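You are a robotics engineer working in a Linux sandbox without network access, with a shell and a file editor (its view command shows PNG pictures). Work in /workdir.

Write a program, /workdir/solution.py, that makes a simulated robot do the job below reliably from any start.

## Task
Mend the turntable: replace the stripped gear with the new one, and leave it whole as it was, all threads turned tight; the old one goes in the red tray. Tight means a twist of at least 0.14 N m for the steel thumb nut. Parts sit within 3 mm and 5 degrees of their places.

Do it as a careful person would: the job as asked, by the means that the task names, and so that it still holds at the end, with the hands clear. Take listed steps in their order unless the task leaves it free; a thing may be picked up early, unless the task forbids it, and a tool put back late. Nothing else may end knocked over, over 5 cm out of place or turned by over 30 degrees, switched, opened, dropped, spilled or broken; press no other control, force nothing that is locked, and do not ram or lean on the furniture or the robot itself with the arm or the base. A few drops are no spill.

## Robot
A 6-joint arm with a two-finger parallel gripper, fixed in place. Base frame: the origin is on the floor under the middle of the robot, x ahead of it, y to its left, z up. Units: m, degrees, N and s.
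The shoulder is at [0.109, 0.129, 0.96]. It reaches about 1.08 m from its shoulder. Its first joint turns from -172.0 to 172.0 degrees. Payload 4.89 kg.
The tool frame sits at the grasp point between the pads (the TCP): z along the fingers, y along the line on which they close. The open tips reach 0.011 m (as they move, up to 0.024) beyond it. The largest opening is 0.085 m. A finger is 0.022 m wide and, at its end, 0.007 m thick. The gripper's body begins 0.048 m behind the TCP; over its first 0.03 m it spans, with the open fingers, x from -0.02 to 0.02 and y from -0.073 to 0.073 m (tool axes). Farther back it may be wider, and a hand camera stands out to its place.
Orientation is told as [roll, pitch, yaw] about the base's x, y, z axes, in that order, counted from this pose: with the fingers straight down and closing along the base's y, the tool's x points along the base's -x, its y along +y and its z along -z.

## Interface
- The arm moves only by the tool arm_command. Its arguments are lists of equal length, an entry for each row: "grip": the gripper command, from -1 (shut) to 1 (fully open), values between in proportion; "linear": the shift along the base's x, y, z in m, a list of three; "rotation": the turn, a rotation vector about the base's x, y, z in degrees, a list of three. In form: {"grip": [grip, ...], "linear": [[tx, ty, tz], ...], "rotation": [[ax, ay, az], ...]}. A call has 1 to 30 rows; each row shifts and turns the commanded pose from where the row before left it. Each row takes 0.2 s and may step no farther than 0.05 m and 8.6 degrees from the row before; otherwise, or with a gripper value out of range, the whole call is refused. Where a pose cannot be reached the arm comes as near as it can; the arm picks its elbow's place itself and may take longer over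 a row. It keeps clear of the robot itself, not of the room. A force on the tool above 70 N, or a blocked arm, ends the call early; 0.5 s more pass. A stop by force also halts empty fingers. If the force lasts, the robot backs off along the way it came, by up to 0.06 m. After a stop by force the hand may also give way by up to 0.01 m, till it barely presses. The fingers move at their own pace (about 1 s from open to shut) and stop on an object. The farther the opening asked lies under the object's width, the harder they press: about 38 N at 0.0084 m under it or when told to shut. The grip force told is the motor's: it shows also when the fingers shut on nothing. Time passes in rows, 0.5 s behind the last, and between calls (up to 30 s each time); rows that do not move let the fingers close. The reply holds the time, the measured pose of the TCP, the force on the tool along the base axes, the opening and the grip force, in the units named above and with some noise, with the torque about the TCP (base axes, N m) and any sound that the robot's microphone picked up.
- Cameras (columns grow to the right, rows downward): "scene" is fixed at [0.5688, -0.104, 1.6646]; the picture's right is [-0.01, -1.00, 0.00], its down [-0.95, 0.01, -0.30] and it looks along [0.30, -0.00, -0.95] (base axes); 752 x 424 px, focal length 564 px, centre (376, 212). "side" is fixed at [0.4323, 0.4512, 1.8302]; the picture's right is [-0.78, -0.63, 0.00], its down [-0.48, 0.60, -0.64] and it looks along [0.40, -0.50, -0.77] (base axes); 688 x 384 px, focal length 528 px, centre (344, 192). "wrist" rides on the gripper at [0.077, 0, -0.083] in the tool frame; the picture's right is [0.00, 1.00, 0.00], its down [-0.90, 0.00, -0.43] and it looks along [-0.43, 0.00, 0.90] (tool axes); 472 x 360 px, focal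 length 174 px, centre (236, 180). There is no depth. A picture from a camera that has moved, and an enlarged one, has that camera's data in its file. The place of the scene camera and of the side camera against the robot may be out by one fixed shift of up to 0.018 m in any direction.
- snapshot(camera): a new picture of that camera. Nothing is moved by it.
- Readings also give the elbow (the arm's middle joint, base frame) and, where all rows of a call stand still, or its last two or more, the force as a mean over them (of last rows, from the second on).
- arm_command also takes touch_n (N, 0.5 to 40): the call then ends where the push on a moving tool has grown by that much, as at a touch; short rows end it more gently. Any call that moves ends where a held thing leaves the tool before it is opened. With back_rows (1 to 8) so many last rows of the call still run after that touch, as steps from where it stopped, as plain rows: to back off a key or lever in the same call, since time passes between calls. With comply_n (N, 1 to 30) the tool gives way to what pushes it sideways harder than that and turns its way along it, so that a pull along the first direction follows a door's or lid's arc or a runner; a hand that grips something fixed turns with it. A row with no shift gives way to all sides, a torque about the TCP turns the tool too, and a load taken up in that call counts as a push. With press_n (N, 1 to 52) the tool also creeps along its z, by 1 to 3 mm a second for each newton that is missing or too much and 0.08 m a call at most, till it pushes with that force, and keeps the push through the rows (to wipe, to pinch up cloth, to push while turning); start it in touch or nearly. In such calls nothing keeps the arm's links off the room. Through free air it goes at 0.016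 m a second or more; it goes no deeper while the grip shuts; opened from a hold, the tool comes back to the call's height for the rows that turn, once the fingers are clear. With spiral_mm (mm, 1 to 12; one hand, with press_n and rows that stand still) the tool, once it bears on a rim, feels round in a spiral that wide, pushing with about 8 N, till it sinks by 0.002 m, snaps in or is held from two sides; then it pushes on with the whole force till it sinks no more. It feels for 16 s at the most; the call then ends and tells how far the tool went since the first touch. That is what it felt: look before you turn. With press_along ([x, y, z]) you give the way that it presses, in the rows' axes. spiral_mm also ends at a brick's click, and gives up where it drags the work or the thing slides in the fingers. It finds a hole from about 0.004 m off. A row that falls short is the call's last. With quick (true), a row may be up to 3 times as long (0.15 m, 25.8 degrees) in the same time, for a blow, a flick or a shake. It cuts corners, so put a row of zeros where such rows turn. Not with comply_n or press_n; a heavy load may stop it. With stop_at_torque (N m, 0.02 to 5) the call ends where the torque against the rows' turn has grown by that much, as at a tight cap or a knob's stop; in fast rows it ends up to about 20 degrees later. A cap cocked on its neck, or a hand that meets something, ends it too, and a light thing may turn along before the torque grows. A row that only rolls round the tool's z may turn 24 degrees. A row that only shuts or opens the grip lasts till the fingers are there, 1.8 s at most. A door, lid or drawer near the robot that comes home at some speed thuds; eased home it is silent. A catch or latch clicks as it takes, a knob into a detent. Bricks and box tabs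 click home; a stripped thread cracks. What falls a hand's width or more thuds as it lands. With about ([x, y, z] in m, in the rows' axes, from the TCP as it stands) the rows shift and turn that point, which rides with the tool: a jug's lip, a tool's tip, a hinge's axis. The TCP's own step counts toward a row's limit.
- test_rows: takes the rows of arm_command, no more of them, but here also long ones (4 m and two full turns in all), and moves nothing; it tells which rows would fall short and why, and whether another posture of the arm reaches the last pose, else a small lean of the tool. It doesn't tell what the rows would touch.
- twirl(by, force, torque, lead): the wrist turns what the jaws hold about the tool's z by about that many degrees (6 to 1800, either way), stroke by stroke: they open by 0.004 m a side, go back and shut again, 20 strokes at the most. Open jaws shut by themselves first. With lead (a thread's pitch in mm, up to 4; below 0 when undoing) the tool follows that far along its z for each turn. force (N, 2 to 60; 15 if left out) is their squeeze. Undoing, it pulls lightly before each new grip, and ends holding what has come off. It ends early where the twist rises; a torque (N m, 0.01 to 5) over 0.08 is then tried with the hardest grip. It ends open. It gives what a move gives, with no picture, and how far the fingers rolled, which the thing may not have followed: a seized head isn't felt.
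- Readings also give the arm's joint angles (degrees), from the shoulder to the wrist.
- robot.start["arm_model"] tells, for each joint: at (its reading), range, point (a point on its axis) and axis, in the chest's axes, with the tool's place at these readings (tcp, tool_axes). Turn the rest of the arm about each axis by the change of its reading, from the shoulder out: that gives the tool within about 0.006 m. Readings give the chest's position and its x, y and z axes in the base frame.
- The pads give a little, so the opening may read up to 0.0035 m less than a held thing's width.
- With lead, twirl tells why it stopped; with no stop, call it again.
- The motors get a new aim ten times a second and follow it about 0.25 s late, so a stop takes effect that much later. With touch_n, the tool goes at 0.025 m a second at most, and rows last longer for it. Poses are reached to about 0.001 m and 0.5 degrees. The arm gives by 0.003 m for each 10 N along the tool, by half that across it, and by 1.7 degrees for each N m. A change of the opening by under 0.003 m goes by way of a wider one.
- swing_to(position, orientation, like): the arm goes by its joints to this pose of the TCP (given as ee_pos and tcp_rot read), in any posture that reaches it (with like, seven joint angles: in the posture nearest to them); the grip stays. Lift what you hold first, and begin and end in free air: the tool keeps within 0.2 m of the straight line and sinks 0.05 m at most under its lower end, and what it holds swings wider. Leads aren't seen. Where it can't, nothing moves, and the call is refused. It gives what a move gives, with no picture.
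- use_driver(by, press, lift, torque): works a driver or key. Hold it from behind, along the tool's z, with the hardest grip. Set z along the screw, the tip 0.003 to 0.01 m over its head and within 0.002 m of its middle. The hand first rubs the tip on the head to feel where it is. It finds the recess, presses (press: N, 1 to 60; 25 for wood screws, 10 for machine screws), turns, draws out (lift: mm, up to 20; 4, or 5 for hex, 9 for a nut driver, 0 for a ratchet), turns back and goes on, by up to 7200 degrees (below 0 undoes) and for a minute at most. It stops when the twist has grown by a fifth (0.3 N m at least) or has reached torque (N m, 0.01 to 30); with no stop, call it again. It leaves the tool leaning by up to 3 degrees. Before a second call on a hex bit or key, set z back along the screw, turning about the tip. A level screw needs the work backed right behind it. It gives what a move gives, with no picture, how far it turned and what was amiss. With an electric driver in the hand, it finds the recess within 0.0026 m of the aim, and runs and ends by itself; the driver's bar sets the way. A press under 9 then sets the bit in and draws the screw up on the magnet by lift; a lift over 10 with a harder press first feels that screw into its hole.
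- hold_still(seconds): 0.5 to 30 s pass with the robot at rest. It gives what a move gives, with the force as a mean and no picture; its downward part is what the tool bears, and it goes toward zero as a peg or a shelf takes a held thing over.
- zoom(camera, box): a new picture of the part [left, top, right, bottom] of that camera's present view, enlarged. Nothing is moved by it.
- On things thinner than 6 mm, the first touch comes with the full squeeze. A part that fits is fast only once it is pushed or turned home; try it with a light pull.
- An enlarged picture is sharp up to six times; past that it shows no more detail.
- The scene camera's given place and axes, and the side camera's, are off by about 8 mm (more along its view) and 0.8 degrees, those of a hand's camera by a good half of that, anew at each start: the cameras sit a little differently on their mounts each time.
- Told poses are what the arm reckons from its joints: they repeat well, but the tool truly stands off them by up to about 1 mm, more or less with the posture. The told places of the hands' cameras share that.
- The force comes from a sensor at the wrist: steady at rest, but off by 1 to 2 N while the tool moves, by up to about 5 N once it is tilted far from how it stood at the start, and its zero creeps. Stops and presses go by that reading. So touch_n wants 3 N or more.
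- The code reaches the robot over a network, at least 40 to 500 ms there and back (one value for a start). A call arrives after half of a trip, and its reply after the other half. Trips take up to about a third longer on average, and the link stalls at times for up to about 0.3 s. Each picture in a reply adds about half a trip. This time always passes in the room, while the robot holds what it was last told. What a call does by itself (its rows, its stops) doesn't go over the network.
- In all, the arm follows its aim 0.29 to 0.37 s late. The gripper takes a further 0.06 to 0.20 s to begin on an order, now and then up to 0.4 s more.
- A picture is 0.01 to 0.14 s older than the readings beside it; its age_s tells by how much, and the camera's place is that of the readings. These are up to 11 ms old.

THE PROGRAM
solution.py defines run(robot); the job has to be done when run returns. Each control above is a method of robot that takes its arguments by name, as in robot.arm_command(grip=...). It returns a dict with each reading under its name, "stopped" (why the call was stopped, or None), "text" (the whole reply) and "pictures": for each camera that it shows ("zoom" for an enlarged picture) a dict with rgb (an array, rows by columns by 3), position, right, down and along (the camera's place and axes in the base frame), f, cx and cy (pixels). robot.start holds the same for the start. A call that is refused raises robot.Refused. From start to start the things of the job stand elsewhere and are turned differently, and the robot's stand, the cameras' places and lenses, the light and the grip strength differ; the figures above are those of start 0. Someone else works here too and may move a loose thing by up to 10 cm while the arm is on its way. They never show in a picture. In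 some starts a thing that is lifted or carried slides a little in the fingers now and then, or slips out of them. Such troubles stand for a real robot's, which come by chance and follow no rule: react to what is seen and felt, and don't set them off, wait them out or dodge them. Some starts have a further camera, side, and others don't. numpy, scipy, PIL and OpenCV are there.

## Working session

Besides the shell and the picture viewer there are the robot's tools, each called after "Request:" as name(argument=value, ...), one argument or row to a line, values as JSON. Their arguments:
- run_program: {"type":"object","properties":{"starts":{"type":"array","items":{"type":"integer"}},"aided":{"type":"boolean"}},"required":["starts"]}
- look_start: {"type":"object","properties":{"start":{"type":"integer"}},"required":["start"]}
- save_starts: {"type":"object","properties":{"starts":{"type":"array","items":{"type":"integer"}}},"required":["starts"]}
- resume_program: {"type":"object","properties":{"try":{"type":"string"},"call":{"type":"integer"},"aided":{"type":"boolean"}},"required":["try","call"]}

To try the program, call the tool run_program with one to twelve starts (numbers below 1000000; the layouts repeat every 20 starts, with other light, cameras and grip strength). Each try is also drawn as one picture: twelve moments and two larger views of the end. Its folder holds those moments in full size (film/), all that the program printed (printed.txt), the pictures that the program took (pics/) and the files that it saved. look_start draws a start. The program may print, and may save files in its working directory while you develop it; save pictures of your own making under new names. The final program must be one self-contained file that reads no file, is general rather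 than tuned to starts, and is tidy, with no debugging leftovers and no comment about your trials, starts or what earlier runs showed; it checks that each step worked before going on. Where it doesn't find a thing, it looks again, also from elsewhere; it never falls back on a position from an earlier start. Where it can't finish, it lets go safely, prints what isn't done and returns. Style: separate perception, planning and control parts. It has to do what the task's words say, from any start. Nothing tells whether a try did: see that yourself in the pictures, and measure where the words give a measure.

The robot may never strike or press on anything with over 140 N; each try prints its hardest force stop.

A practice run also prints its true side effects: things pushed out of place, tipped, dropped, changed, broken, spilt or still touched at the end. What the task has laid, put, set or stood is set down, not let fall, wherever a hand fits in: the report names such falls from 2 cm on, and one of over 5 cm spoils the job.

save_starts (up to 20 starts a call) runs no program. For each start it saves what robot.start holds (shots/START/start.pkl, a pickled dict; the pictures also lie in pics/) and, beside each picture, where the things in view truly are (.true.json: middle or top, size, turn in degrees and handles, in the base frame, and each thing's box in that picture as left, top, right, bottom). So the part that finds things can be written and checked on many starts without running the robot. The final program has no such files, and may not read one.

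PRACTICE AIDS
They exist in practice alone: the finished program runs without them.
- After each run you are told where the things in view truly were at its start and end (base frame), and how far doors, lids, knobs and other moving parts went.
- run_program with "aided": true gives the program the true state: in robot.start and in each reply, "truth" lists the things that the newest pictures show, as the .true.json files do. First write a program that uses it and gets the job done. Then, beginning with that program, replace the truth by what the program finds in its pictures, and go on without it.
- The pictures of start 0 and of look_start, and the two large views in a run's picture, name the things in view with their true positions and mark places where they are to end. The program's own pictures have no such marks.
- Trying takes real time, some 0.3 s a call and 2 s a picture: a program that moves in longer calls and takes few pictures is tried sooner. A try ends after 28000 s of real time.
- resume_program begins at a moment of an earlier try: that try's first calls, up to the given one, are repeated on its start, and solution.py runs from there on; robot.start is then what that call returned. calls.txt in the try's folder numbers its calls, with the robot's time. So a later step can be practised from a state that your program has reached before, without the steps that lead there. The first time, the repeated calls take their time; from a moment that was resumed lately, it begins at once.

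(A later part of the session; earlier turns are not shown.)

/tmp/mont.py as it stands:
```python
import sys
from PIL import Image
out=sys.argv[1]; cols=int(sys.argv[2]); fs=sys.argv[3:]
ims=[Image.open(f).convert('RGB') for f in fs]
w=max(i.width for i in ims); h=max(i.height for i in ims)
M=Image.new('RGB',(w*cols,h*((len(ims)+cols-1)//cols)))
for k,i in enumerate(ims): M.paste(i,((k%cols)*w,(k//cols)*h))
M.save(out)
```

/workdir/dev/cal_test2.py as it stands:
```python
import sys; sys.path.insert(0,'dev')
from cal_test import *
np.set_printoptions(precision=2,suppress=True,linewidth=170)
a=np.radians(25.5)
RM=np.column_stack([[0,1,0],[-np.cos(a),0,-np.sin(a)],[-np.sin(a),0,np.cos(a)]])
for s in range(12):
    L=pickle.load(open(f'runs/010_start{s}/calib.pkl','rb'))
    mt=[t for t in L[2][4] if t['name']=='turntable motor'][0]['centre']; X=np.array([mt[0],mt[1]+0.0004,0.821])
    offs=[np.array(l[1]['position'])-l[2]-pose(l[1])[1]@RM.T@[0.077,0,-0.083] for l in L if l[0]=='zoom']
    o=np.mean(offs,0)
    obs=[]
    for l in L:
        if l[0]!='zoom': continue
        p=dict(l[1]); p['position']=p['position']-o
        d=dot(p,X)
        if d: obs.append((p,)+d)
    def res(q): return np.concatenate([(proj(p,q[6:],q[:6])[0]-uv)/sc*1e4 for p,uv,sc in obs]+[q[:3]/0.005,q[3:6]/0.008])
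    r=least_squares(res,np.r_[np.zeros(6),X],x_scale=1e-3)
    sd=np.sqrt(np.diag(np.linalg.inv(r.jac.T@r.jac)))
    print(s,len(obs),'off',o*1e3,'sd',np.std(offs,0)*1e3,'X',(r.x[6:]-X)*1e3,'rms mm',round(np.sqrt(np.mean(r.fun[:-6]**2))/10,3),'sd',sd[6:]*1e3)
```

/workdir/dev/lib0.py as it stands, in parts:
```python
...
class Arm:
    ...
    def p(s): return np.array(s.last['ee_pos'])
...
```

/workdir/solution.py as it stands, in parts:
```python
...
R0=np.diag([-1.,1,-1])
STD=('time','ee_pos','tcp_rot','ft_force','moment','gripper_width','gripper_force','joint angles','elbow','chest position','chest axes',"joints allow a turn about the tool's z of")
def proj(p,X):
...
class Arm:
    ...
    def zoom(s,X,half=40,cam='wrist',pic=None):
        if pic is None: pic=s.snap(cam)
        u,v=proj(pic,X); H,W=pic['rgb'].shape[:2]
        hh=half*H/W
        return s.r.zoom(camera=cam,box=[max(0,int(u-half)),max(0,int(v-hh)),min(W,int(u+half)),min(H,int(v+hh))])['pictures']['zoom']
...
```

View /tmp/m.png

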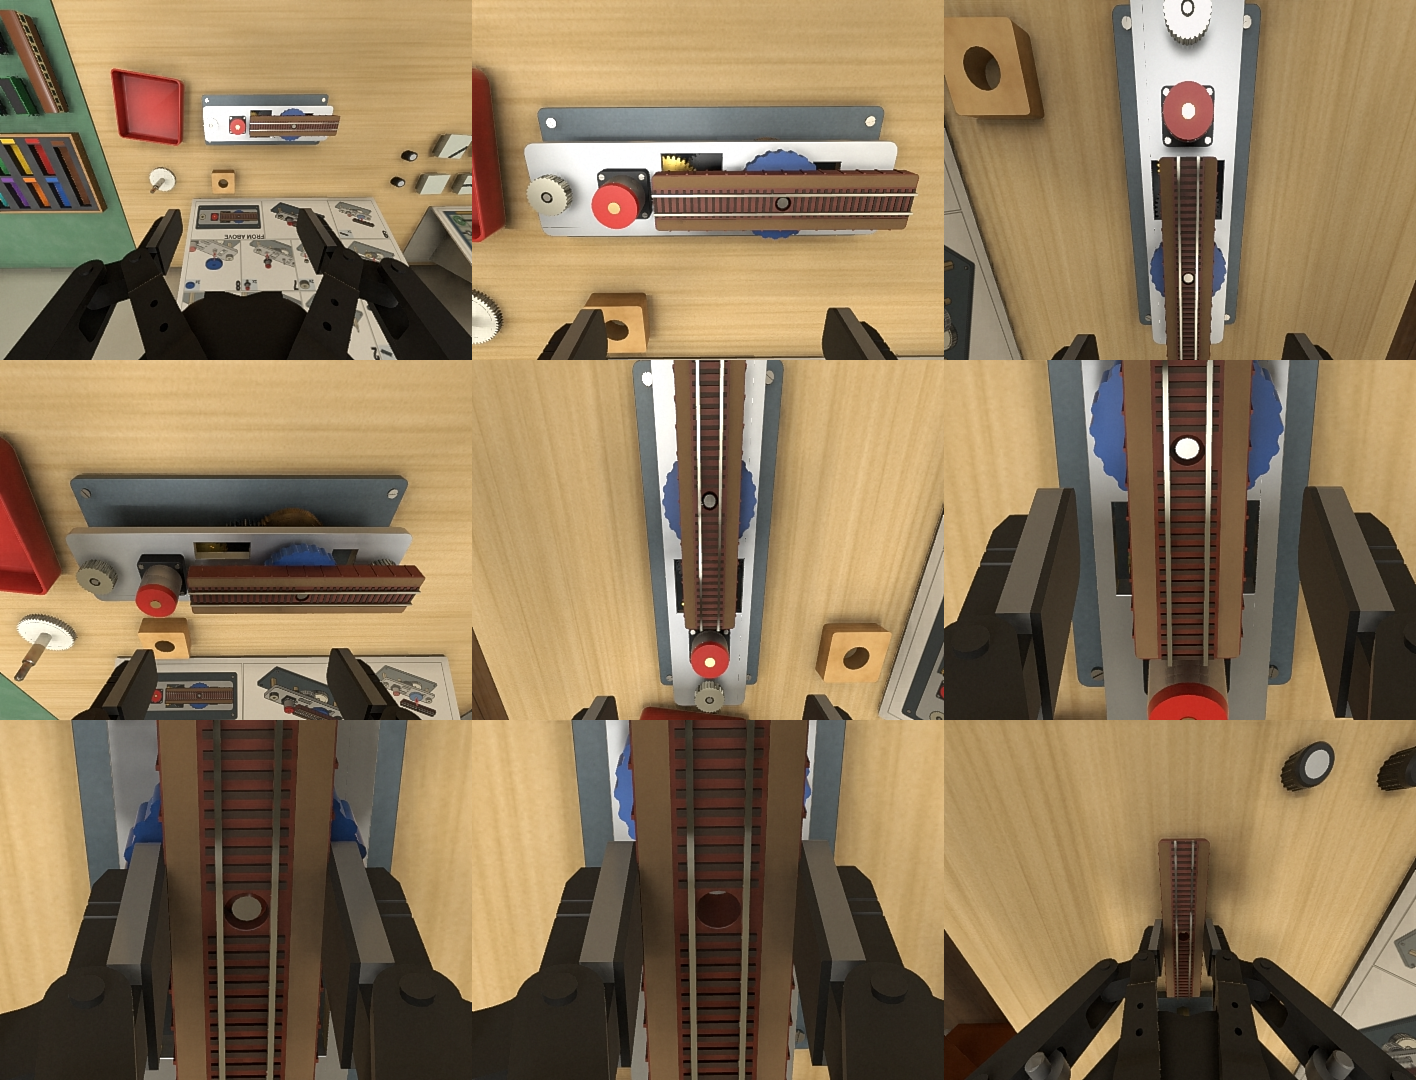

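```bash
cd /workdir && sed -i 's/\[q\[:3\]\/0.005,q\[3:6\]\/0.008\]/[q[:3]\/0.005,q[3:6]\/0.008,[(q[8]-0.821)\/0.0002]]/' dev/cal_test2.py && python3 dev/cal_test2.py; for s in 4 10 8; do grep -h "rel" runs/010_start$s/printed.txt | head -4; done; python3 - <<'E'
import json
t=json.load(open('/workdir/shots/3/pics/000_scene.true.json'))
for x in (t if isinstance(t,list) else t.get('things',t)): print(x)
E
```

```text
0 6 off [-1.25 -0.55  0.01] sd [0.1  0.13 0.08] X [-0.17  0.24  0.05] rms mm 0.05 sd [0.21 0.24 0.19]
1 6 off [0.92 1.12 0.11] sd [0.14 0.28 0.26] X [-0.04  0.43  0.14] rms mm 0.086 sd [0.2  0.22 0.19]
2 6 off [-0.7  -0.94  0.09] sd [0.26 0.09 0.18] X [ 0.13 -0.07  0.02] rms mm 0.068 sd [0.2  0.21 0.19]
3 6 off [-0.2  -1.26  0.1 ] sd [0.13 0.13 0.05] X [0.52 0.1  0.05] rms mm 0.101 sd [0.2  0.22 0.19]
4 6 off [0.35 1.1  0.01] sd [0.25 0.11 0.09] X [-0.45 -0.91  0.14] rms mm 0.089 sd [0.2  0.22 0.19]
5 5 off [-0.64  0.47 -0.1 ] sd [0.19 0.16 0.11] X [ 0.4  -0.71 -0.01] rms mm 0.044 sd [0.29 0.32 0.2 ]
6 6 off [-1.35 -0.19 -0.01] sd [0.24 0.17 0.2 ] X [-0.28 -0.69 -0.05] rms mm 0.108 sd [0.21 0.23 0.19]
7 6 off [ 1.16  0.29 -0.12] sd [0.22 0.26 0.23] X [-0.16 -0.37 -0.01] rms mm 0.082 sd [0.22 0.24 0.19]
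8 6 off [ 1.3  -0.08  0.07] sd [0.14 0.18 0.22] X [-0.55 -0.77 -0.05] rms mm 0.066 sd [0.2  0.22 0.19]
9 6 off [1.23 0.   0.05] sd [0.21 0.08 0.21] X [-0.44 -0.16 -0.03] rms mm 0.101 sd [0.2  0.22 0.19]
10 6 off [ 0.43 -0.98 -0.02] sd [0.26 0.1  0.18] X [ 0.6  -0.49  0.22] rms mm 0.114 sd [0.2  0.21 0.19]
11 6 off [-0.58  0.67  0.06] sd [0.18 0.16 0.11] X [-0.51 -0.17  0.  ] rms mm 0.093 sd [0.2  0.22 0.19]
    rel deck [  0.1  -1.2 -59. ] -90.0 0
    rel deck [  0.2   0.4 -16.8] -90.0 0
    rel deck [  0.3   0.4 -17.4] -90.0 0
    rel deck [  0.2   0.7 -17.5] -90.0 0
    rel deck [ -0.1  -0.7 -58.2] -90.0 0
    rel deck [ -1.   -0.8 -18.1] -90.0 1
    rel deck [ -1.2  -0.5 -18.1] -90.0 1
    rel deck [ -0.6  -0.3 -18.3] -90.0 1
    rel deck [  0.6  -0.2 -59.3] -90.0 0
    rel deck [  0.1  -0.4 -17.4] -90.0 0
    rel deck [  0.   -0.4 -17.7] -90.0 0
    rel deck [  0.4  -0.5 -17.9] -90.0 0
{'name': 'new gear', 'centre': [0.849, -0.203, 0.771], 'size': [0.053, 0.053, 0.062], 'yaw': -58.0, 'tilt': 0, 'foot_top_z': [0.74, 0.802], 'box': [405, 159, 430, 183]}
{'name': 'black step gear', 'centre': [0.74, -0.027, 0.766], 'size': [0.043, 0.043, 0.028], 'yaw': -90.0, 'tilt': 0, 'foot_top_z': [0.752, 0.78], 'box': [343, 223, 353, 228]}
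{'name': 'brass step gear', 'centre': [0.74, -0.056, 0.771], 'size': [0.035, 0.035, 0.02], 'yaw': -90.0, 'tilt': 0, 'foot_top_z': [0.761, 0.78], 'box': [350, 222, 359, 227]}
{'name': 'aluminium bearing plate', 'centre': [0.74, -0.031, 0.786], 'size': [0.211, 0.056, 0.008], 'yaw': -90.0, 'tilt': 0, 'foot_top_z': [0.782, 0.79], 'box': [296, 202, 395, 235]}
{'name': 'turntable motor', 'centre': [0.74, -0.08, 0.796], 'size': [0.028, 0.028, 0.05], 'yaw': -90.0, 'tilt': 0, 'foot_top_z': [0.771, 0.821], 'box': [361, 207, 375, 223]}
{'name': 'blue index disc', 'centre': [0.74, 0.007, 0.8], 'size': [0.049, 0.049, 0.008], 'yaw': -90.0, 'tilt': 0, 'foot_top_z': [0.796, 0.804], 'box': [319, 206, 338, 230]}
{'name': 'turntable deck', 'centre': [0.74, 0.007, 0.811], 'size': [0.136, 0.03, 0.014], 'yaw': -90.0, 'tilt': 0, 'foot_top_z': [0.804, 0.818], 'box': [294, 207, 360, 227]}
{'name': 'steel thumb nut', 'centre': [0.74, -0.123, 0.795], 'size': [0.022, 0.022, 0.011], 'yaw': -90.0, 'tilt': 0, 'foot_top_z': [0.79, 0.801], 'box': [383, 208, 393, 219]}
{'name': 'stripped gear', 'centre': [0.74, 0.007, 0.783], 'size': [0.053, 0.053, 0.062], 'yaw': -90.0, 'tilt': 0, 'foot_top_z': [0.752, 0.814], 'box': [316, 215, 336, 235]}
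{'name': 'red tray', 'top': [0.695, -0.255, 0.744], 'size': [0.1, 0.1], 'yaw': -90.0}
{'name': 'turntable base', 'centre': [0.74, -0.03, 0.77], 'size': [0.226, 0.09, 0.061], 'yaw': -90.0, 'tilt': 0, 'foot_top_z': [0.74, 0.801], 'box': [294, 199, 398, 247]}
{'name': 'black switch cap', 'centre': [0.81, 0.275, 0.748], 'size': [0.02, 0.02, 0.016], 'yaw': -90.0, 'tilt': 0, 'foot_top_z': [0.74, 0.756], 'box': [202, 198, 213, 209]}
{'name': 'curve tile', 'centre': [0.788, 0.344, 0.751], 'size': [0.045, 0.045, 0.022], 'yaw': -94.0, 'tilt': 0, 'foot_top_z': [0.74, 0.762], 'box': [164, 204, 187, 225]}
{'name': 'buffer stop tile', 'centre': [0.705, 0.427, 0.751], 'size': [0.045, 0.045, 0.022], 'yaw': 2.0, 'tilt': 0, 'foot_top_z': [0.74, 0.762], 'box': [125, 242, 148, 266]}
{'name': 'black switch cap', 'centre': [0.87, 0.275, 0.748], 'size': [0.02, 0.02, 0.016], 'yaw': -90.0, 'tilt': 0, 'foot_top_z': [0.74, 0.756], 'box': [202, 173, 213, 183]}
```

```bash
cd /workdir && python3 /tmp/mont.py /tmp/m.png 4 $(for s in 0 1 2 3 4 5 6 7 8 9 10 11; do echo runs/010_start$s/pics/002_wrist.png; done)
```

```text
(no output)
```

View /tmp/m.png

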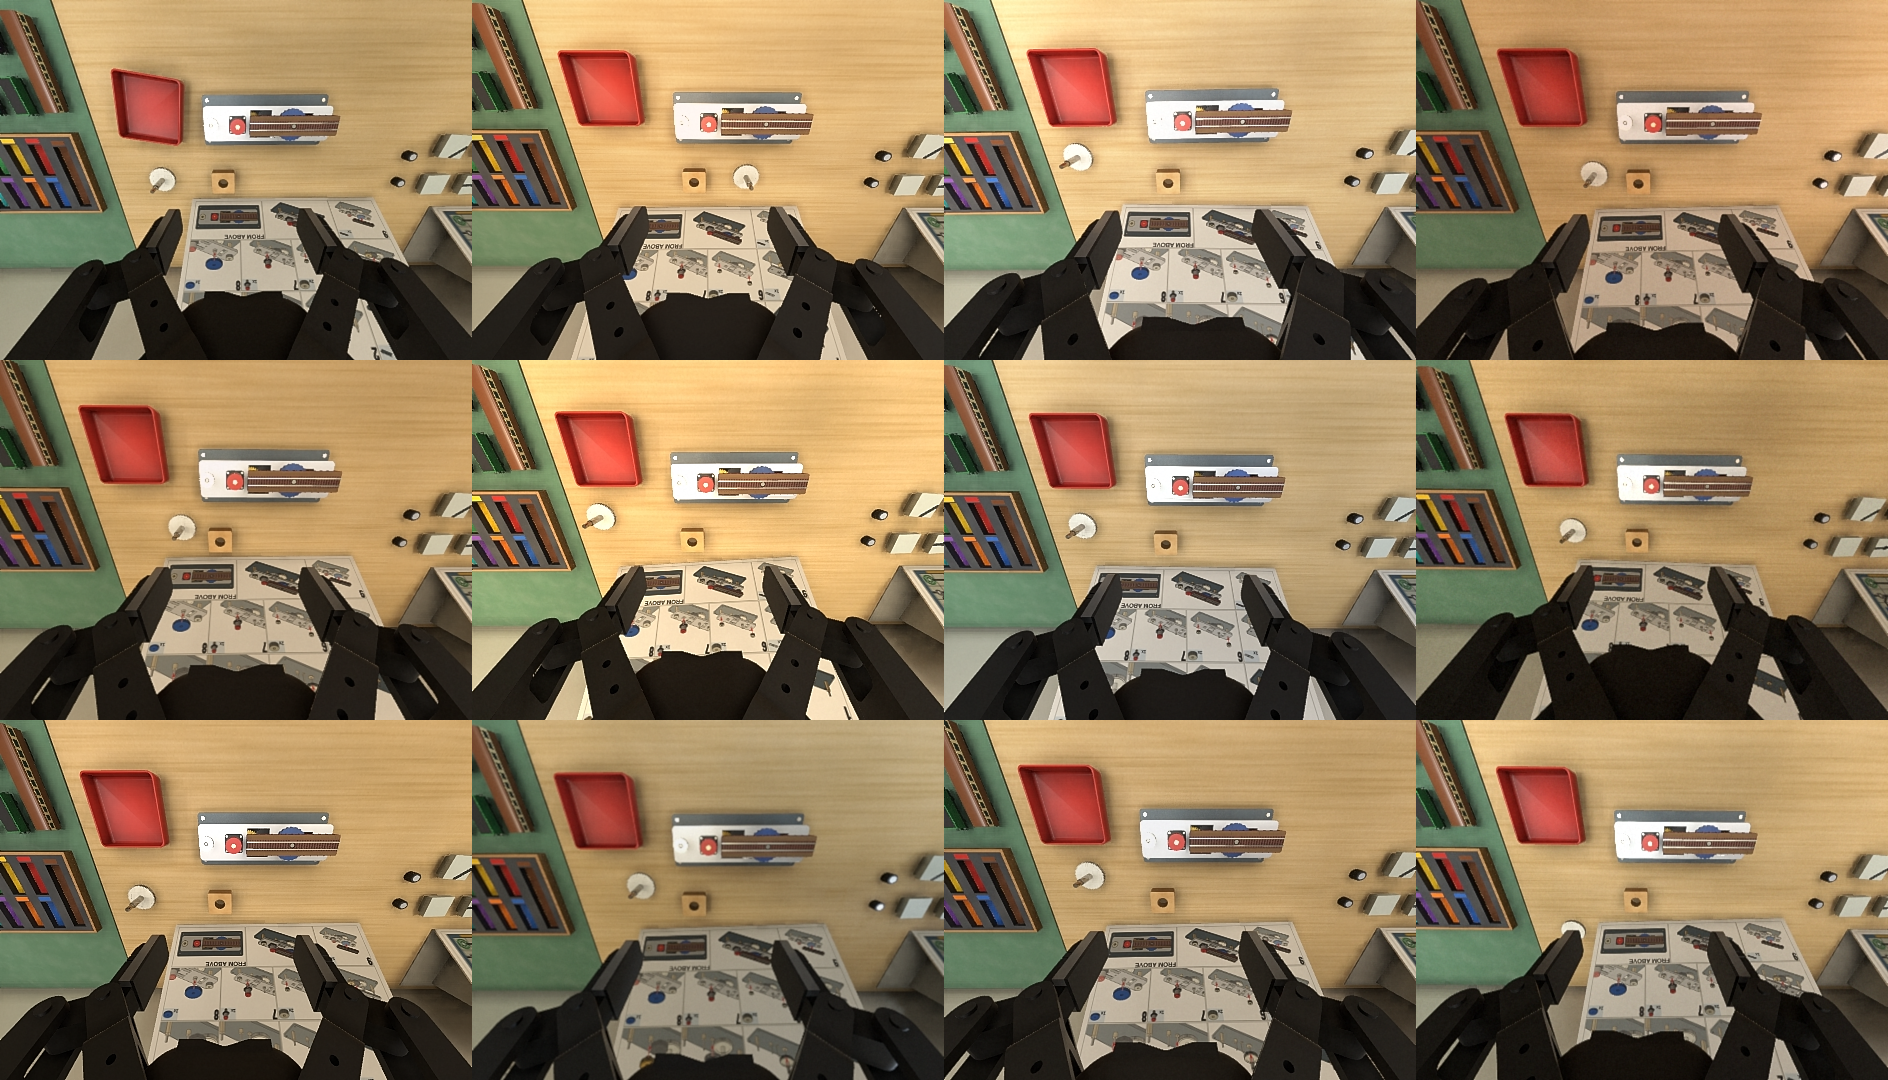

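```bash
cd /workdir && python3 - <<'E'
import json,glob,numpy as np,pickle
for s in range(20):
    T={}
    for f in glob.glob(f'shots/{s}/pics/*.true.json'):
        t=json.load(open(f))
        for x in (t if isinstance(t,list) else t.get('things',t)): T.setdefault(x['name'],x)
    st=pickle.load(open(f'shots/{s}/start.pkl','rb'))
    B=np.array(T['turntable base']['centre'][:2]); g=np.array(T['new gear']['centre'][:2]) if 'new gear' in T else np.array([np.nan]*2)
    r=lambda p: round(float(np.hypot(p[0]-0.06,p[1])),3)
    print(s,B,'rest r',r(B+[.125,-.08]),'gear',np.round(g-B,3),r(g),'tray',np.round(np.array(T['red tray']['top'][:2])-B,3),T['red tray']['yaw'],'ee',st['ee_pos'],st['chest position'][2],list(st['pictures']))
E
head -12 runs/010_start0/calls.txt | cut -c1-250; grep -h "twirl\|twist" runs/009_start0/printed.txt | cut -c1-420 | tail -4
```

```text
0 [ 0.84 -0.08] rest r 0.919 gear [ 0.122 -0.214] 0.949 tray [-0.021 -0.204] 171.0 ee [0.5582, -0.0472, 1.0441] 0.9599 ['scene', 'wrist', 'side']
1 [ 0.69 -0.08] rest r 0.772 gear [0.118 0.031] 0.75 tray [-0.045 -0.225] -90.0 ee [0.5684, -0.0411, 1.0567] 0.9599 ['scene', 'wrist', 'side']
1 2.8 s arm_command
2 2.8 s snapshot
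3 4.6 s arm_command
4 4.7 s snapshot
5 4.9 s zoom
6 8.2 s arm_command
7 8.3 s snapshot
8 8.5 s zoom
9 11.9 s arm_command
10 12.0 s snapshot
11 12.1 s zoom
12 15.5 s arm_command
twirl t 857.3 pos [0.8399, 0.0131, 0.8147] rot [0.0, 0.0, -128.9] F [0.3, 0.2, 0.1] M [-0.05, 0.01, 0.03] w 0.0323 0.0 stop None ['mean force: [0.15, 0.59, -0.32]', 'fingers rolled: 180.0', 'strokes: 2']
twirl t 949.4 pos [0.8399, -0.1721, 0.8193] rot [0.2, -0.5, -170.0] F [0.6, 0.6, 0.0] M [-0.09, 0.08, 0.05] w 0.0328 0.1 stop None ['mean force: [0.5, 0.62, 0.16]', 'fingers rolled: 980.0', 'strokes: 6']
twirl t 1012.2 pos [0.8408, -0.172, 0.8174] rot [-0.7, -0.9, -169.6] F [0.0, 0.8, 0.0] M [-0.15, -0.01, 0.04] w 0.0323 0.2 stop None ['mean force: [0.34, 0.55, -0.29]', 'fingers rolled: 900.0', 'strokes: 6']
twirl t 1048.9 pos [0.8406, -0.1724, 0.8163] rot [-0.7, 0.6, -59.6] F [0.3, 0.3, -0.1] M [-0.06, 0.03, 0.02] w 0.0328 0.0 stop the twist at the wrist rose to the torque asked for ['mean force: [0.23, 0.45, -0.25]', 'fingers rolled: 303.0', 'strokes: 4', 'stopped: the twist at the wrist rose to the torque asked for']Traceback (most recent call last):
  File "<stdin>", line 8, in <module>
KeyError: 'turntable base'
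```

```bash
cd /workdir && python3 - <<'E'
import json,glob,numpy as np,pickle
for s in range(20):
    T={}
    for f in glob.glob(f'shots/{s}/pics/*.true.json'):
        t=json.load(open(f))
        for x in (t if isinstance(t,list) else t.get('things',t)): T.setdefault(x['name'],x)
    st=pickle.load(open(f'shots/{s}/start.pkl','rb'))
    if 'turntable motor' not in T: print(s,list(T)); continue
    B=np.array(T['turntable motor']['centre'][:2])+[0,.05]; g=np.array(T['new gear']['centre'][:2]) if 'new gear' in T else np.array([np.nan]*2)
    r=lambda p: round(float(np.hypot(p[0]-0.06,p[1])),3)
    print(s,B,'rest r',r(B+[.125,-.08]),'gear',np.round(g-B,3),r(g),'tray',np.round(np.array(T['red tray']['top'][:2])-B,3),T['red tray']['yaw'],'ee',st['ee_pos'],len(st['pictures']))
E
python3 /tmp/mont.py /tmp/m.png 4 $(for s in 0 1 2 3 4 5 6 7 8 9 10 11 12 13 14 15; do echo shots/$s/pics/000_scene.png; done); python3 -c "
import cv2; im=cv2.imread('/tmp/m.png'); print(im.shape); cv2.imwrite('/tmp/m.png',cv2.resize(im,None,fx=1700/im.shape[1],fy=1700/im.shape[1],interpolation=cv2.INTER_AREA))"
```

```text
0 [ 0.84 -0.08] rest r 0.919 gear [ 0.122 -0.214] 0.949 tray [-0.021 -0.204] 171.0 ee [0.5582, -0.0472, 1.0441] 3
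1 [ 0.69 -0.08] rest r 0.772 gear [0.118 0.031] 0.75 tray [-0.045 -0.225] -90.0 ee [0.5684, -0.0411, 1.0567] 3
2 [ 0.84 -0.03] rest r 0.912 gear [ 0.072 -0.259] 0.9 tray [-0.045 -0.225] -90.0 ee [0.5235, -0.2338, 1.0048] 3
3 [ 0.74 -0.03] rest r 0.812 gear [ 0.109 -0.173] 0.815 tray [-0.045 -0.225] -90.0 ee [0.5501, 0.1067, 0.9973] 3
4 [ 0.74 -0.08] rest r 0.821 gear [ 0.099 -0.158] 0.815 tray [-0.045 -0.225] -90.0 ee [0.3815, -0.2835, 1.012] 3
5 [0.84 0.02] rest r 0.907 gear [ 0.074 -0.267] 0.889 tray [-0.045 -0.225] -90.0 ee [0.5809, 0.2028, 1.0875] 3
6 [ 0.79 -0.08] rest r 0.87 gear [ 0.09  -0.253] 0.885 tray [-0.045 -0.225] -90.0 ee [0.4916, -0.3882, 1.0719] 3
7 [0.84 0.02] rest r 0.907 gear [ 0.105 -0.219] 0.907 tray [-0.045 -0.225] -90.0 ee [0.5817, -0.0116, 1.0331] 3
8 [ 0.79 -0.13] rest r 0.88 gear [ 0.117 -0.248] 0.928 tray [-0.045 -0.225] -90.0 ee [0.5766, -0.1214, 0.9874] 3
9 [ 0.69 -0.03] rest r 0.763 gear [ 0.087 -0.188] 0.749 tray [-0.045 -0.225] -90.0 ee [0.4373, 0.2127, 1.0682] 3
10 [ 0.74 -0.08] rest r 0.821 gear [ 0.073 -0.223] 0.812 tray [-0.045 -0.225] -90.0 ee [0.3812, -0.2249, 1.0233] 3
11 [0.74 0.07] rest r 0.805 gear [ 0.21  -0.231] 0.904 tray [-0.045 -0.225] -90.0 ee [0.5965, 0.1812, 1.0444] 3
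12 [ 0.74 -0.13] rest r 0.832 gear [ 0.116 -0.169] 0.85 tray [-0.006 -0.229] -66.0 ee [0.5736, 0.0863, 1.0141] 3
13 [0.74 0.02] rest r 0.807 gear [0.128 0.041] 0.81 tray [-0.045 -0.225] -90.0 ee [0.5428, 0.1377, 1.0054] 3
14 [ 0.84 -0.08] rest r 0.919 gear [0.13  0.044] 0.911 tray [-0.029 -0.206] -121.0 ee [0.5219, -0.2117, 1.07] 3
15 [ 0.74 -0.08] rest r 0.821 gear [ 0.131 -0.251] 0.876 tray [-0.045 -0.225] -90.0 ee [0.5387, -0.2867, 1.0624] 3
16 [0.69 0.02] rest r 0.757 gear [ 0.121 -0.198] 0.772 tray [-0.044 -0.185] -177.0 ee [0.525, 0.2729, 1.0397] 3
17 [ 0.79 -0.03] rest r 0.862 gear [ 0.098 -0.236] 0.87 tray [-0.045 -0.225] -90.0 ee [0.4372, -0.038, 1.0314] 3
18 [ 0.84 -0.08] rest r 0.919 gear [ 0.076 -0.23 ] 0.91 tray [-0.045 -0.225] -90.0 ee [0.3242, -0.3812, 0.9965] 3
19 [ 0.79 -0.08] rest r 0.87 gear [ 0.112 -0.199] 0.887 tray [-0.045 -0.225] -90.0 ee [0.6051, -0.0434, 1.0669] 3
(1696, 3008, 3)
```

View /tmp/m.png

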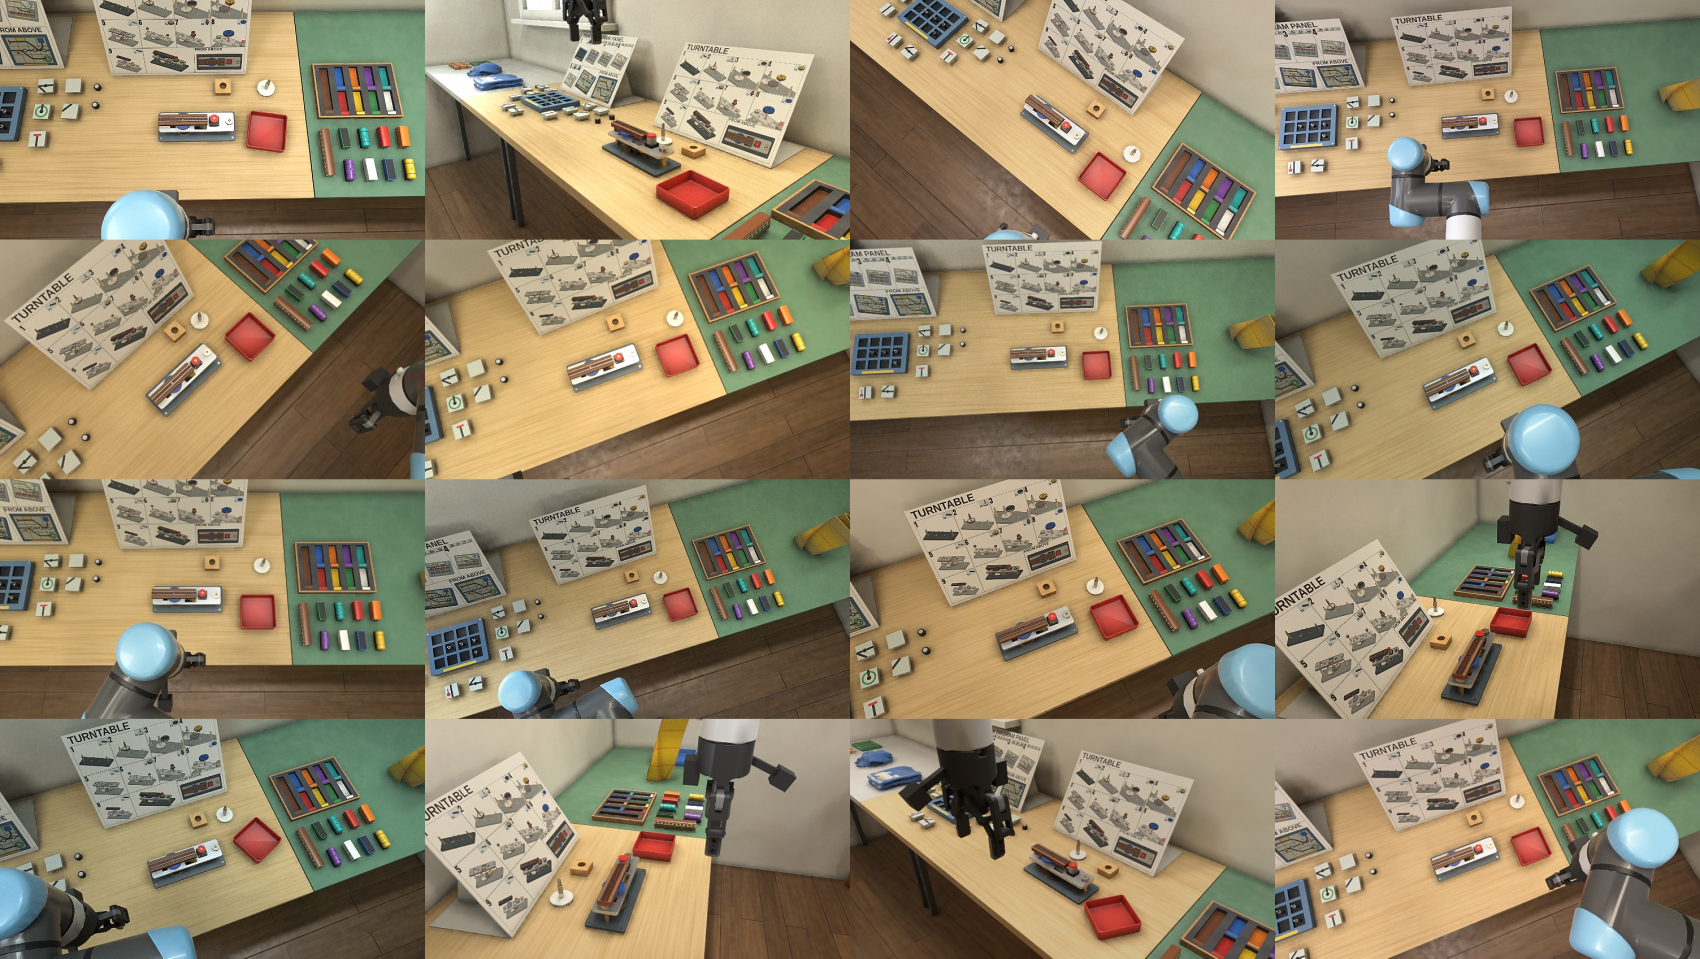

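```bash
cd /workdir && df -h . | tail -1
cat > dev/aided1.py <<'E'
import math, pickle, time
import numpy as np, cv2
from scipy.spatial.transform import Rotation
from dataclasses import dataclass
UP=np.array([0,0,1.]); DOWN_POSE=np.diag([-1.,1,-1])
def tip_reach(w): return math.sqrt(0.0575**2-(w/2-0.0055)**2)-0.0326
def spin(yaw): return Rotation.from_euler('z',yaw,degrees=True)
def tool_turn(yaw,lean=0): return spin(yaw)*Rotation.from_euler('y',-lean,degrees=True)
def wrap(a): return (a+180)%360-180
@dataclass(frozen=True)
class Part:
    name:str; true:str; along:float; seat:float; height:float; grip:float; bite:float
DECK=Part('deck','turntable deck',.0374,.064,.014,.030,.0015)
DISC=Part('disc','blue index disc',.0374,.056,.008,.049,.0012)
MOTOR=Part('motor','turntable motor',-.0496,.031,.050,.024,.029)
NUTA=Part('nutA','steel thumb nut',.0925,.050,.011,.022,.0015)
NUTB=Part('nutB','steel thumb nut',-.0925,.050,.011,.022,.0015)
PLATE=Part('plate','aluminium bearing plate',-.0005,.042,.008,.056,.0012)
BRASS=Part('brass','brass step gear',-.0256,.021,.019,.035,.010)
BLACK=Part('black','black step gear',.0034,.012,.028,.043,.010)
OLD=Part('old','stripped gear',.0374,.012,.062,.012,.016)
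NEW=Part('new','new gear',.0374,.012,.062,.012,.016)
class Dropped(Exception): pass
class Trouble(Exception): pass
LOG=open('log.txt','w'); PICS=[]
def log(*a): print(*a,file=LOG); LOG.flush()
STD=('time','ee_pos','tcp_rot','ft_force','moment','gripper_width','gripper_force','joint angles','elbow','chest position','chest axes',"joints allow a turn about the tool's z of")
class Arm:
    def __init__(s,robot):
        s.robot=robot; s.state=robot.start; s.jaws=1.0; s.held=None
    @property
    def pos(s): return np.array(s.state['ee_pos'])
    @property
    def rot(s): return Rotation.from_euler('xyz',s.state['tcp_rot'],degrees=True)
    @property
    def yaw(s): return s.state['tcp_rot'][2]
    def send(s,rows,**o):
        for k in range(0,len(rows),30):
            ch=rows[k:k+30]; p0=s.pos
            s.state=r=s.robot.arm_command(grip=[s.jaws]*len(ch),linear=[list(map(float,a)) for a,b in ch],rotation=[list(map(float,b)) for a,b in ch],**o)
            d=sum(np.array(a,float) for a,b in ch)
            log('   t',r['time'],len(ch),'d',np.round(d*1e3,1),'err',np.round((s.pos-p0-d)*1e3,1),r['ee_pos'],r['tcp_rot'],'F',r['ft_force'],'Mz',r['moment'][2],'w',r['gripper_width'],o or '',[l for l in r['text'].split('\n') if l.split(':')[0] not in STD] or '')
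            if s.held is not None and r['gripper_width']<s.held-0.004: s.held=None; raise Dropped(r['stopped'])
            if r['stopped']: break
        return r['stopped']
    def move(s,pos=None,rot=None,step=.045,still=0,**o):
        d=np.zeros(3) if pos is None else pos-s.pos
        t=np.zeros(3) if rot is None else (rot*s.rot.inv()).as_rotvec(degrees=True)
        if abs(s.state['joint angles'][-1]-t[2])>176:
            s.roll(-np.sign(t[2])*180); return s.move(pos,rot,step,still,**o)
        n=max(1,math.ceil(np.linalg.norm(d)/step),math.ceil(np.linalg.norm(t)/8.4))
        return s.send([(d/n,t/n)]*n+[(np.zeros(3),)*2]*still,**o)
    def settle(s,pos,rot,**o):
        st=s.move(pos,rot,**o)
        for _ in range(3):
            if st or np.linalg.norm(pos-s.pos)<.0003 and (rot*s.rot.inv()).magnitude()<.0035: break
            st=s.move(pos,rot)
        return st
    def roll(s,a,rise=0,**o):
        n=math.ceil(abs(a)/23.5); ax=s.rot.apply(UP)
        return s.send([(UP*rise/n,ax*a/n)]*n,**o)
    def open(s,w): s.held=None; s.jaws=min(1,w/.0425-1); s.move()
    def shut(s): s.jaws=-1; s.move(); return s.state['gripper_width']
    def weigh(s): s.move(still=2); return s.state['mean force'][2]
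A=math.radians(25.5); CAM=np.column_stack([[0,1,0],[-math.cos(A),0,-math.sin(A)],[-math.sin(A),0,math.cos(A)]])
class Job:
    def __init__(s,robot):
        s.robot=robot; s.arm=Arm(robot); s.T=robot.start['truth']; s.place={}; s.z0=.74; s.known={}
    def shot(s,tag,centre=None,half=.05):
        a=s.arm
        if centre is None: r=s.robot.snapshot(camera='wrist'); p=r['pictures']['wrist']
        else:
            R=a.rot.as_matrix()@DOWN_POSE; c=a.pos+R@[.077,0,-.083]; d=(centre-c)@(R@CAM)
            u,v=236+173.7*d[0]/d[2],180+173.7*d[1]/d[2]; h=int(min(236,max(40,173.7*half/d[2]))); k=int(h*360/472)
            u=int(np.clip(u,h,472-h)); v=int(np.clip(v,k,360-k))
            r=s.robot.zoom(camera='wrist',box=[u-h,v-k,u+h,v+k]); p=r['pictures']['zoom']
        s.T=r['truth']; q={k:v for k,v in p.items() if k!='rgb'}; q['png']=cv2.imencode('.png',p['rgb'])[1]
        PICS.append(dict(tag=tag,pic=q,pos=r.get('ee_pos',a.state['ee_pos']),rot=r.get('tcp_rot',a.state['tcp_rot']),fresh='ee_pos' in r,w=a.state['gripper_width'],truth=s.T,centre=centre,half=half,time=r.get('time')))
        for t in s.T:
            if t['name'] in('new gear','red tray','turntable base') and not (t['name']=='new gear' and s.known.get('touched')):
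                v=np.array(t.get('centre',t.get('top')))
                if np.linalg.norm(s.known.setdefault(t['name'],v)-v)>.0015: print('MOVED',t['name'],np.round(v-s.known[t['name']],3),tag,a.state['time'],a.state['ee_pos']); s.known[t['name']]=v
    def true(s,name,near=None):
        c=[t for t in s.T if t['name']==name]
        if not c: return None
        return min(c,key=lambda t: 0 if near is None else np.linalg.norm(np.array(t.get('centre',t.get('top')))[:2]-near[:2]))
    def seat(s,p): return s.B+[0,p.along,p.seat]
    def travel(s,xy,rot,z):
        a=s.arm
        if a.pos[2]<z-.012: a.move(np.r_[a.pos[:2],z],step=.02 if a.held else .045)
        return a.move(np.r_[xy[:2],z],rot,step=.03 if a.held else .045)
    def hang(s,p,rot):
        d=rot.apply(-UP); c=-d[2]
        return UP*(p.bite+.011*(c+math.sqrt(max(0,1-c*c))))-d*(tip_reach(p.grip)-.011)
    def far(s,xy,always=False):
        r=math.hypot(xy[0]-.06,xy[1]); az=math.degrees(math.atan2(xy[1],xy[0]-.06))
        return tool_turn(az,float(np.clip((r-.89)*330,0,25)))
    def rel(s,p,tag):
        t=s.true(p.true,s.arm.pos)
        if t is None: log('  rel',p.name,tag,'unseen'); return None
        v=np.array(t['centre'])-UP*p.height/2+s.off-s.arm.pos
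        log('  rel',p.name,tag,np.round(v*1e3,1),t['yaw'],t['tilt'])
        return v,t['tilt']
    def grasp(s,p,foot,rot,loose):
        a=s.arm; s.off=s.hang(p,rot)
        for k in range(4):
            a.jaws=(p.grip+.014)/.0425-1
            s.travel(foot+s.off,rot,s.z0+.122)
            s.shot('base' if not loose else 'hover '+p.name,foot if loose else s.B+[0,p.along*.3+.02,.01],(.13 if p in(DECK,PLATE) else .06) if loose else .15)
            if loose:
                t=s.true(p.true,foot)
                if t is None: s.shot('search '+p.name); t=s.true(p.true,foot)
                if t is None: raise Trouble('lost '+p.name)
                if t['tilt']>8: raise Trouble(f'{p.name} lies {t}')
                new=np.r_[t['centre'][:2],foot[2]]
                if np.linalg.norm(new-foot)>.002:
                    print('ELSEWHERE',p.name,np.round(new-foot,3),t['yaw'],a.state['time']); foot=new; s.shot('search '+p.name)
                    if p is NEW: rot=s.far(foot); s.off=s.hang(p,rot)
                    if p in(DECK,PLATE): rot=spin(t['yaw'] if t['yaw']<0 else t['yaw']-180)
                    continue
            tcp=foot+s.off
            a.settle(tcp+UP*(p.height-p.bite+.006),rot)
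            if a.move(tcp,rot,step=.005,touch_n=6): print('BUMP',p.name); continue
            a.settle(tcp,rot)
            s.shot('around '+p.name,foot+UP*p.height/2,.045); v=s.rel(p,'around')
            if v is None or np.linalg.norm(v[0][:2])>.003: print('GONE',p.name,a.state['time']); continue
            if p is NEW: s.known['touched']=1
            w=a.shut()
            if abs(w-p.grip)<.004: a.held=w; s.off=a.pos-foot; return
            print('WIDTH',p.name,w); a.open(p.grip+.014)
        raise Trouble('no grasp '+p.name)
    def lift(s,p,clear):
        a=s.arm
        if a.move(np.r_[a.pos[:2],clear+s.off[2]],step=.008): print('LIFT stop',p.name)
    def carry(s,p,foot,rot,z):
        a=s.arm; s.travel(foot+s.off,rot,z+s.off[2])
        s.shot('held '+p.name,a.pos-s.off+UP*p.height/2,.045); v=s.rel(p,'held')
        if v is not None and (np.linalg.norm(v[0])>.0018 or v[1]>2): print('SLID',p.name,np.round(v[0]*1e3,1),v[1],a.state['time']); return False
        return True
    def put(s,p,foot,rot,above=.010):
        a=s.arm; a.settle(foot+s.off+UP*above,rot,step=.02)
        st=a.move(foot+s.off-UP*.006,rot,step=.0015,touch_n=4); log('  put',p.name,round((a.pos-foot-s.off)[2]*1e3,1),st)
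        s.place[p]=np.r_[(a.pos-s.off)[:2],foot[2]]; a.open(p.grip+.014)
        a.move(np.r_[a.pos[:2],s.z0+.122]); s.shot('parked '+p.name,foot,.13 if p in(DECK,PLATE) else .06); log('  ',s.true(p.true,foot))
    def insert(s,p,foot,rot,entry):
        a=s.arm; tcp=foot+s.off
        a.settle(tcp+UP*(entry+.004),rot,step=.02)
        for k in range(4):
            a.move(np.r_[a.pos[:2],tcp[2]-.003],step=.002,touch_n=5); left=a.pos[2]-tcp[2]; log('  fit',p.name,round(left*1e3,1))
            if left<.0012: return True
            a.send([(np.zeros(3),)*2]*3,press_n=8,spiral_mm=3,press_along=[0,0,-1]); left=a.pos[2]-tcp[2]; log('  spiral',p.name,round(left*1e3,1),np.round((a.pos-tcp)[:2]*1e3,1))
            if left<.0012: return True
        return False
    def wind(s,sign):
        a=s.arm; a.roll(a.state['joint angles'][-1]-sign*168)
    def threaded(s,zero):
        a=s.arm; p=a.pos; a.move(p+UP*.002,step=.001,still=3); f=a.state['mean force'][2]-zero; log('  pull',round(f,1))
        if f<-2.8: a.move(p); return True
        return False
    def undo(s,p):
        a=s.arm; foot=s.seat(p); s.off=s.hang(p,spin(0)); a.jaws=(p.grip+.012)/.0425-1
        s.travel(foot,spin(-90),s.z0+.122); s.shot('base',s.B+[0,p.along*.3+.02,.01],.15)
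        s.wind(1); rot=spin(a.yaw); zero=a.weigh()
        for k in range(11):
            z=min(k*336/360*.001,.006)
            a.settle(foot+s.off+UP*z,rot,step=.02); w=a.shut()
            a.roll(336,.00093)
            if k>=6 and not s.threaded(zero): a.held=w; log('  free after',k+1); return
            a.open(p.grip+.010); a.roll(-336)
        raise Trouble('nut stuck')
    def tighten(s,p):
        a=s.arm; foot=s.seat(p); rot=spin(a.yaw)
        for k in range(6):
            if k: a.settle(foot+s.off+UP*(.006-k*.00093),rot); a.shut()
            a.roll(-336,-.00093,stop_at_torque=.25)
            if k==0 and not s.threaded(s.zero): print('NOT CAUGHT',p.name)
            a.open(p.grip+.010)
            if k<5: a.roll(336)
        a.roll(150); a.settle(foot+s.off+UP*.0005,spin(a.yaw))
        for k in range(4):
            a.state=r=s.robot.twirl(by=720,force=30,lead=1.0,torque=.2); log('  twirl',r['time'],r['ee_pos'],[l for l in r['text'].split('\n') if l.split(':')[0] not in STD])
            if r['stopped']: break
        a.jaws=(p.grip+.012)/.0425-1; a.move(a.pos+UP*.045); log('  ',s.true(p.true,foot))
    def run(s):
        a=s.arm; m=s.true('turntable motor')['centre']; s.B=B=np.array([round(m[0],2),round(m[1]+.05,2),s.z0])
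        a.move(B+[0.0,-.1,.26],spin(0),still=1); s.shot('survey')
        a.move(B+[0.0,.1,.26],spin(0),still=1); s.shot('survey')
        D=s.seat(MOTOR)+UP*.05
        for yaw,x,y,h in[(0,.04,.06,.10),(90,0,-.06,.05),(90,.07,.03,.05),(0,0,0,.045),(-90,.07,-.05,.06),(-90,-.01,.05,.10),(-160,0,0,.05)]:
            R=spin(yaw).as_matrix()@DOWN_POSE; a.move(D-R@[x,y,h],spin(yaw),still=1); s.shot('calib',D,.03)
        a.jaws=-.8; Q=spin(-90); s.travel(B+[-.11,.05,0],Q,s.z0+.122); a.move(B+[-.11,.05,.043]); a.move(B+[-.11,.05,.01],step=.0015,touch_n=4)
        log('table',a.pos[2]-tip_reach(a.state['gripper_width']))
        spots={DECK:(0,.21),DISC:(-.108,.255),NUTA:(-.108,.145),NUTB:(-.108,.19),PLATE:(-.108,.01),BRASS:(-.108,.315),BLACK:(.09,.17)}
        spots={p:B+[x,y,0] for p,(x,y) in spots.items()}; rest=B+[.125,-.08,.002]; QM=s.far(rest); top=s.z0+.088
        rots={p:Q for p in spots}; rots[MOTOR]=QM; spots[MOTOR]=rest
        def dropped(p,e):
            print('DROPPED',p.name,e,a.state['time'],np.round(a.pos-B,3)); P=a.pos; a.open(p.grip+.014); a.move(np.r_[P[:2],s.z0+.2],still=4); s.shot('search '+p.name)
            t=s.true(p.true,P); print('   lies',t and (np.round(np.array(t['centre'])-B,3),t['yaw'],t['tilt']))
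            if t is None or t['tilt']>8 or t['foot_top_z'][0]>.743: raise Trouble('bad drop')
            s.place[p]=np.r_[t['centre'][:2],s.z0]
        for p in(DECK,DISC,MOTOR,NUTA,NUTB,PLATE,BRASS,BLACK,OLD):
            log('== off',p.name,a.state['time']); rot=rots.get(p,Q)
            if p is MOTOR: s.travel(rest+s.hang(p,QM),QM,s.z0+.122); s.shot('rest',rest+UP*.02,.06)
            if p is OLD:
                s.travel(np.array(s.known['red tray']),spin(0),s.z0+.16); s.shot('tray',s.known['red tray'],.13); spots[OLD]=s.known['red tray'].copy()
            for k in range(3):
                try:
                    if p in s.place: s.grasp(p,s.place[p],rot,True)
                    elif p in(NUTA,NUTB): s.undo(p)
                    else: s.grasp(p,s.seat(p),rot,False)
                    s.lift(p,top if p not in(BRASS,BLACK,OLD) or p is not OLD else s.z0+.072)
                    if p is OLD: s.shot('search tray'); spots[OLD]=s.known['red tray'].copy()
                    s.carry(p,spots[p],rot,top)
                    s.put(p,spots[p],rot,.03 if p is MOTOR else .010); break
                except Dropped as e: dropped(p,e)
        s.place[NEW]=np.r_[s.known['new gear'][:2],s.z0]; rots[NEW]=s.far(s.place[NEW]); spots[NEW]=B+[.09,.09,0]
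        entry={NEW:.022,BLACK:.037,BRASS:.028,PLATE:.033,NUTA:.006,NUTB:.006,MOTOR:.02,DISC:.019,DECK:.011}
        for p in(NEW,BLACK,BRASS,PLATE,NUTA,NUTB,MOTOR,DISC,DECK):
            log('== on',p.name,a.state['time']); nut=p in(NUTA,NUTB)
            for k in range(4):
                rot=rots[p] if p is not NEW else s.far(s.place[p])
                try:
                    s.grasp(p,s.place[p],rot,True); rot=a.rot if p is NEW else rot; s.lift(p,top); foot=s.seat(p)+UP*.006*nut; r2=rot
                    if nut: s.travel(foot,rot,top+s.off[2]); s.wind(-1); r2=spin(a.yaw); s.zero=a.weigh()
                    if s.carry(p,foot,r2,top):
                        if s.insert(p,foot,r2,entry[p]):
                            if nut: s.tighten(p)
                            else: a.open(p.grip+.012); a.move(np.r_[a.pos[:2],s.z0+.122])
                            s.shot('seated '+p.name,s.B+[0,p.along*.3+.02,.01],.15); log('  ',s.true(p.true,foot)); break
                        print('NOFIT',p.name); s.lift(p,top); s.carry(p,foot,r2,top)
                    s.travel(spots[p]+s.off,rot,top+s.off[2]); s.put(p,spots[p],rot,.03 if p is MOTOR else .015)
                except Dropped as e: dropped(p,e)
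            else: raise Trouble('gave up '+p.name)
        a.move(B+[-.05,0,.25],spin(0)); s.shot('end')
def run(robot):
    j=Job(robot)
    try: j.run(); print('done',j.arm.state['time'])
    except Trouble as e: print('TROUBLE',e)
    finally: pickle.dump(PICS,open('pics.pkl','wb'))
E
cp dev/aided1.py solution.py
```

```text
/dev/vda        252G  1.9G   80G   3% /
```

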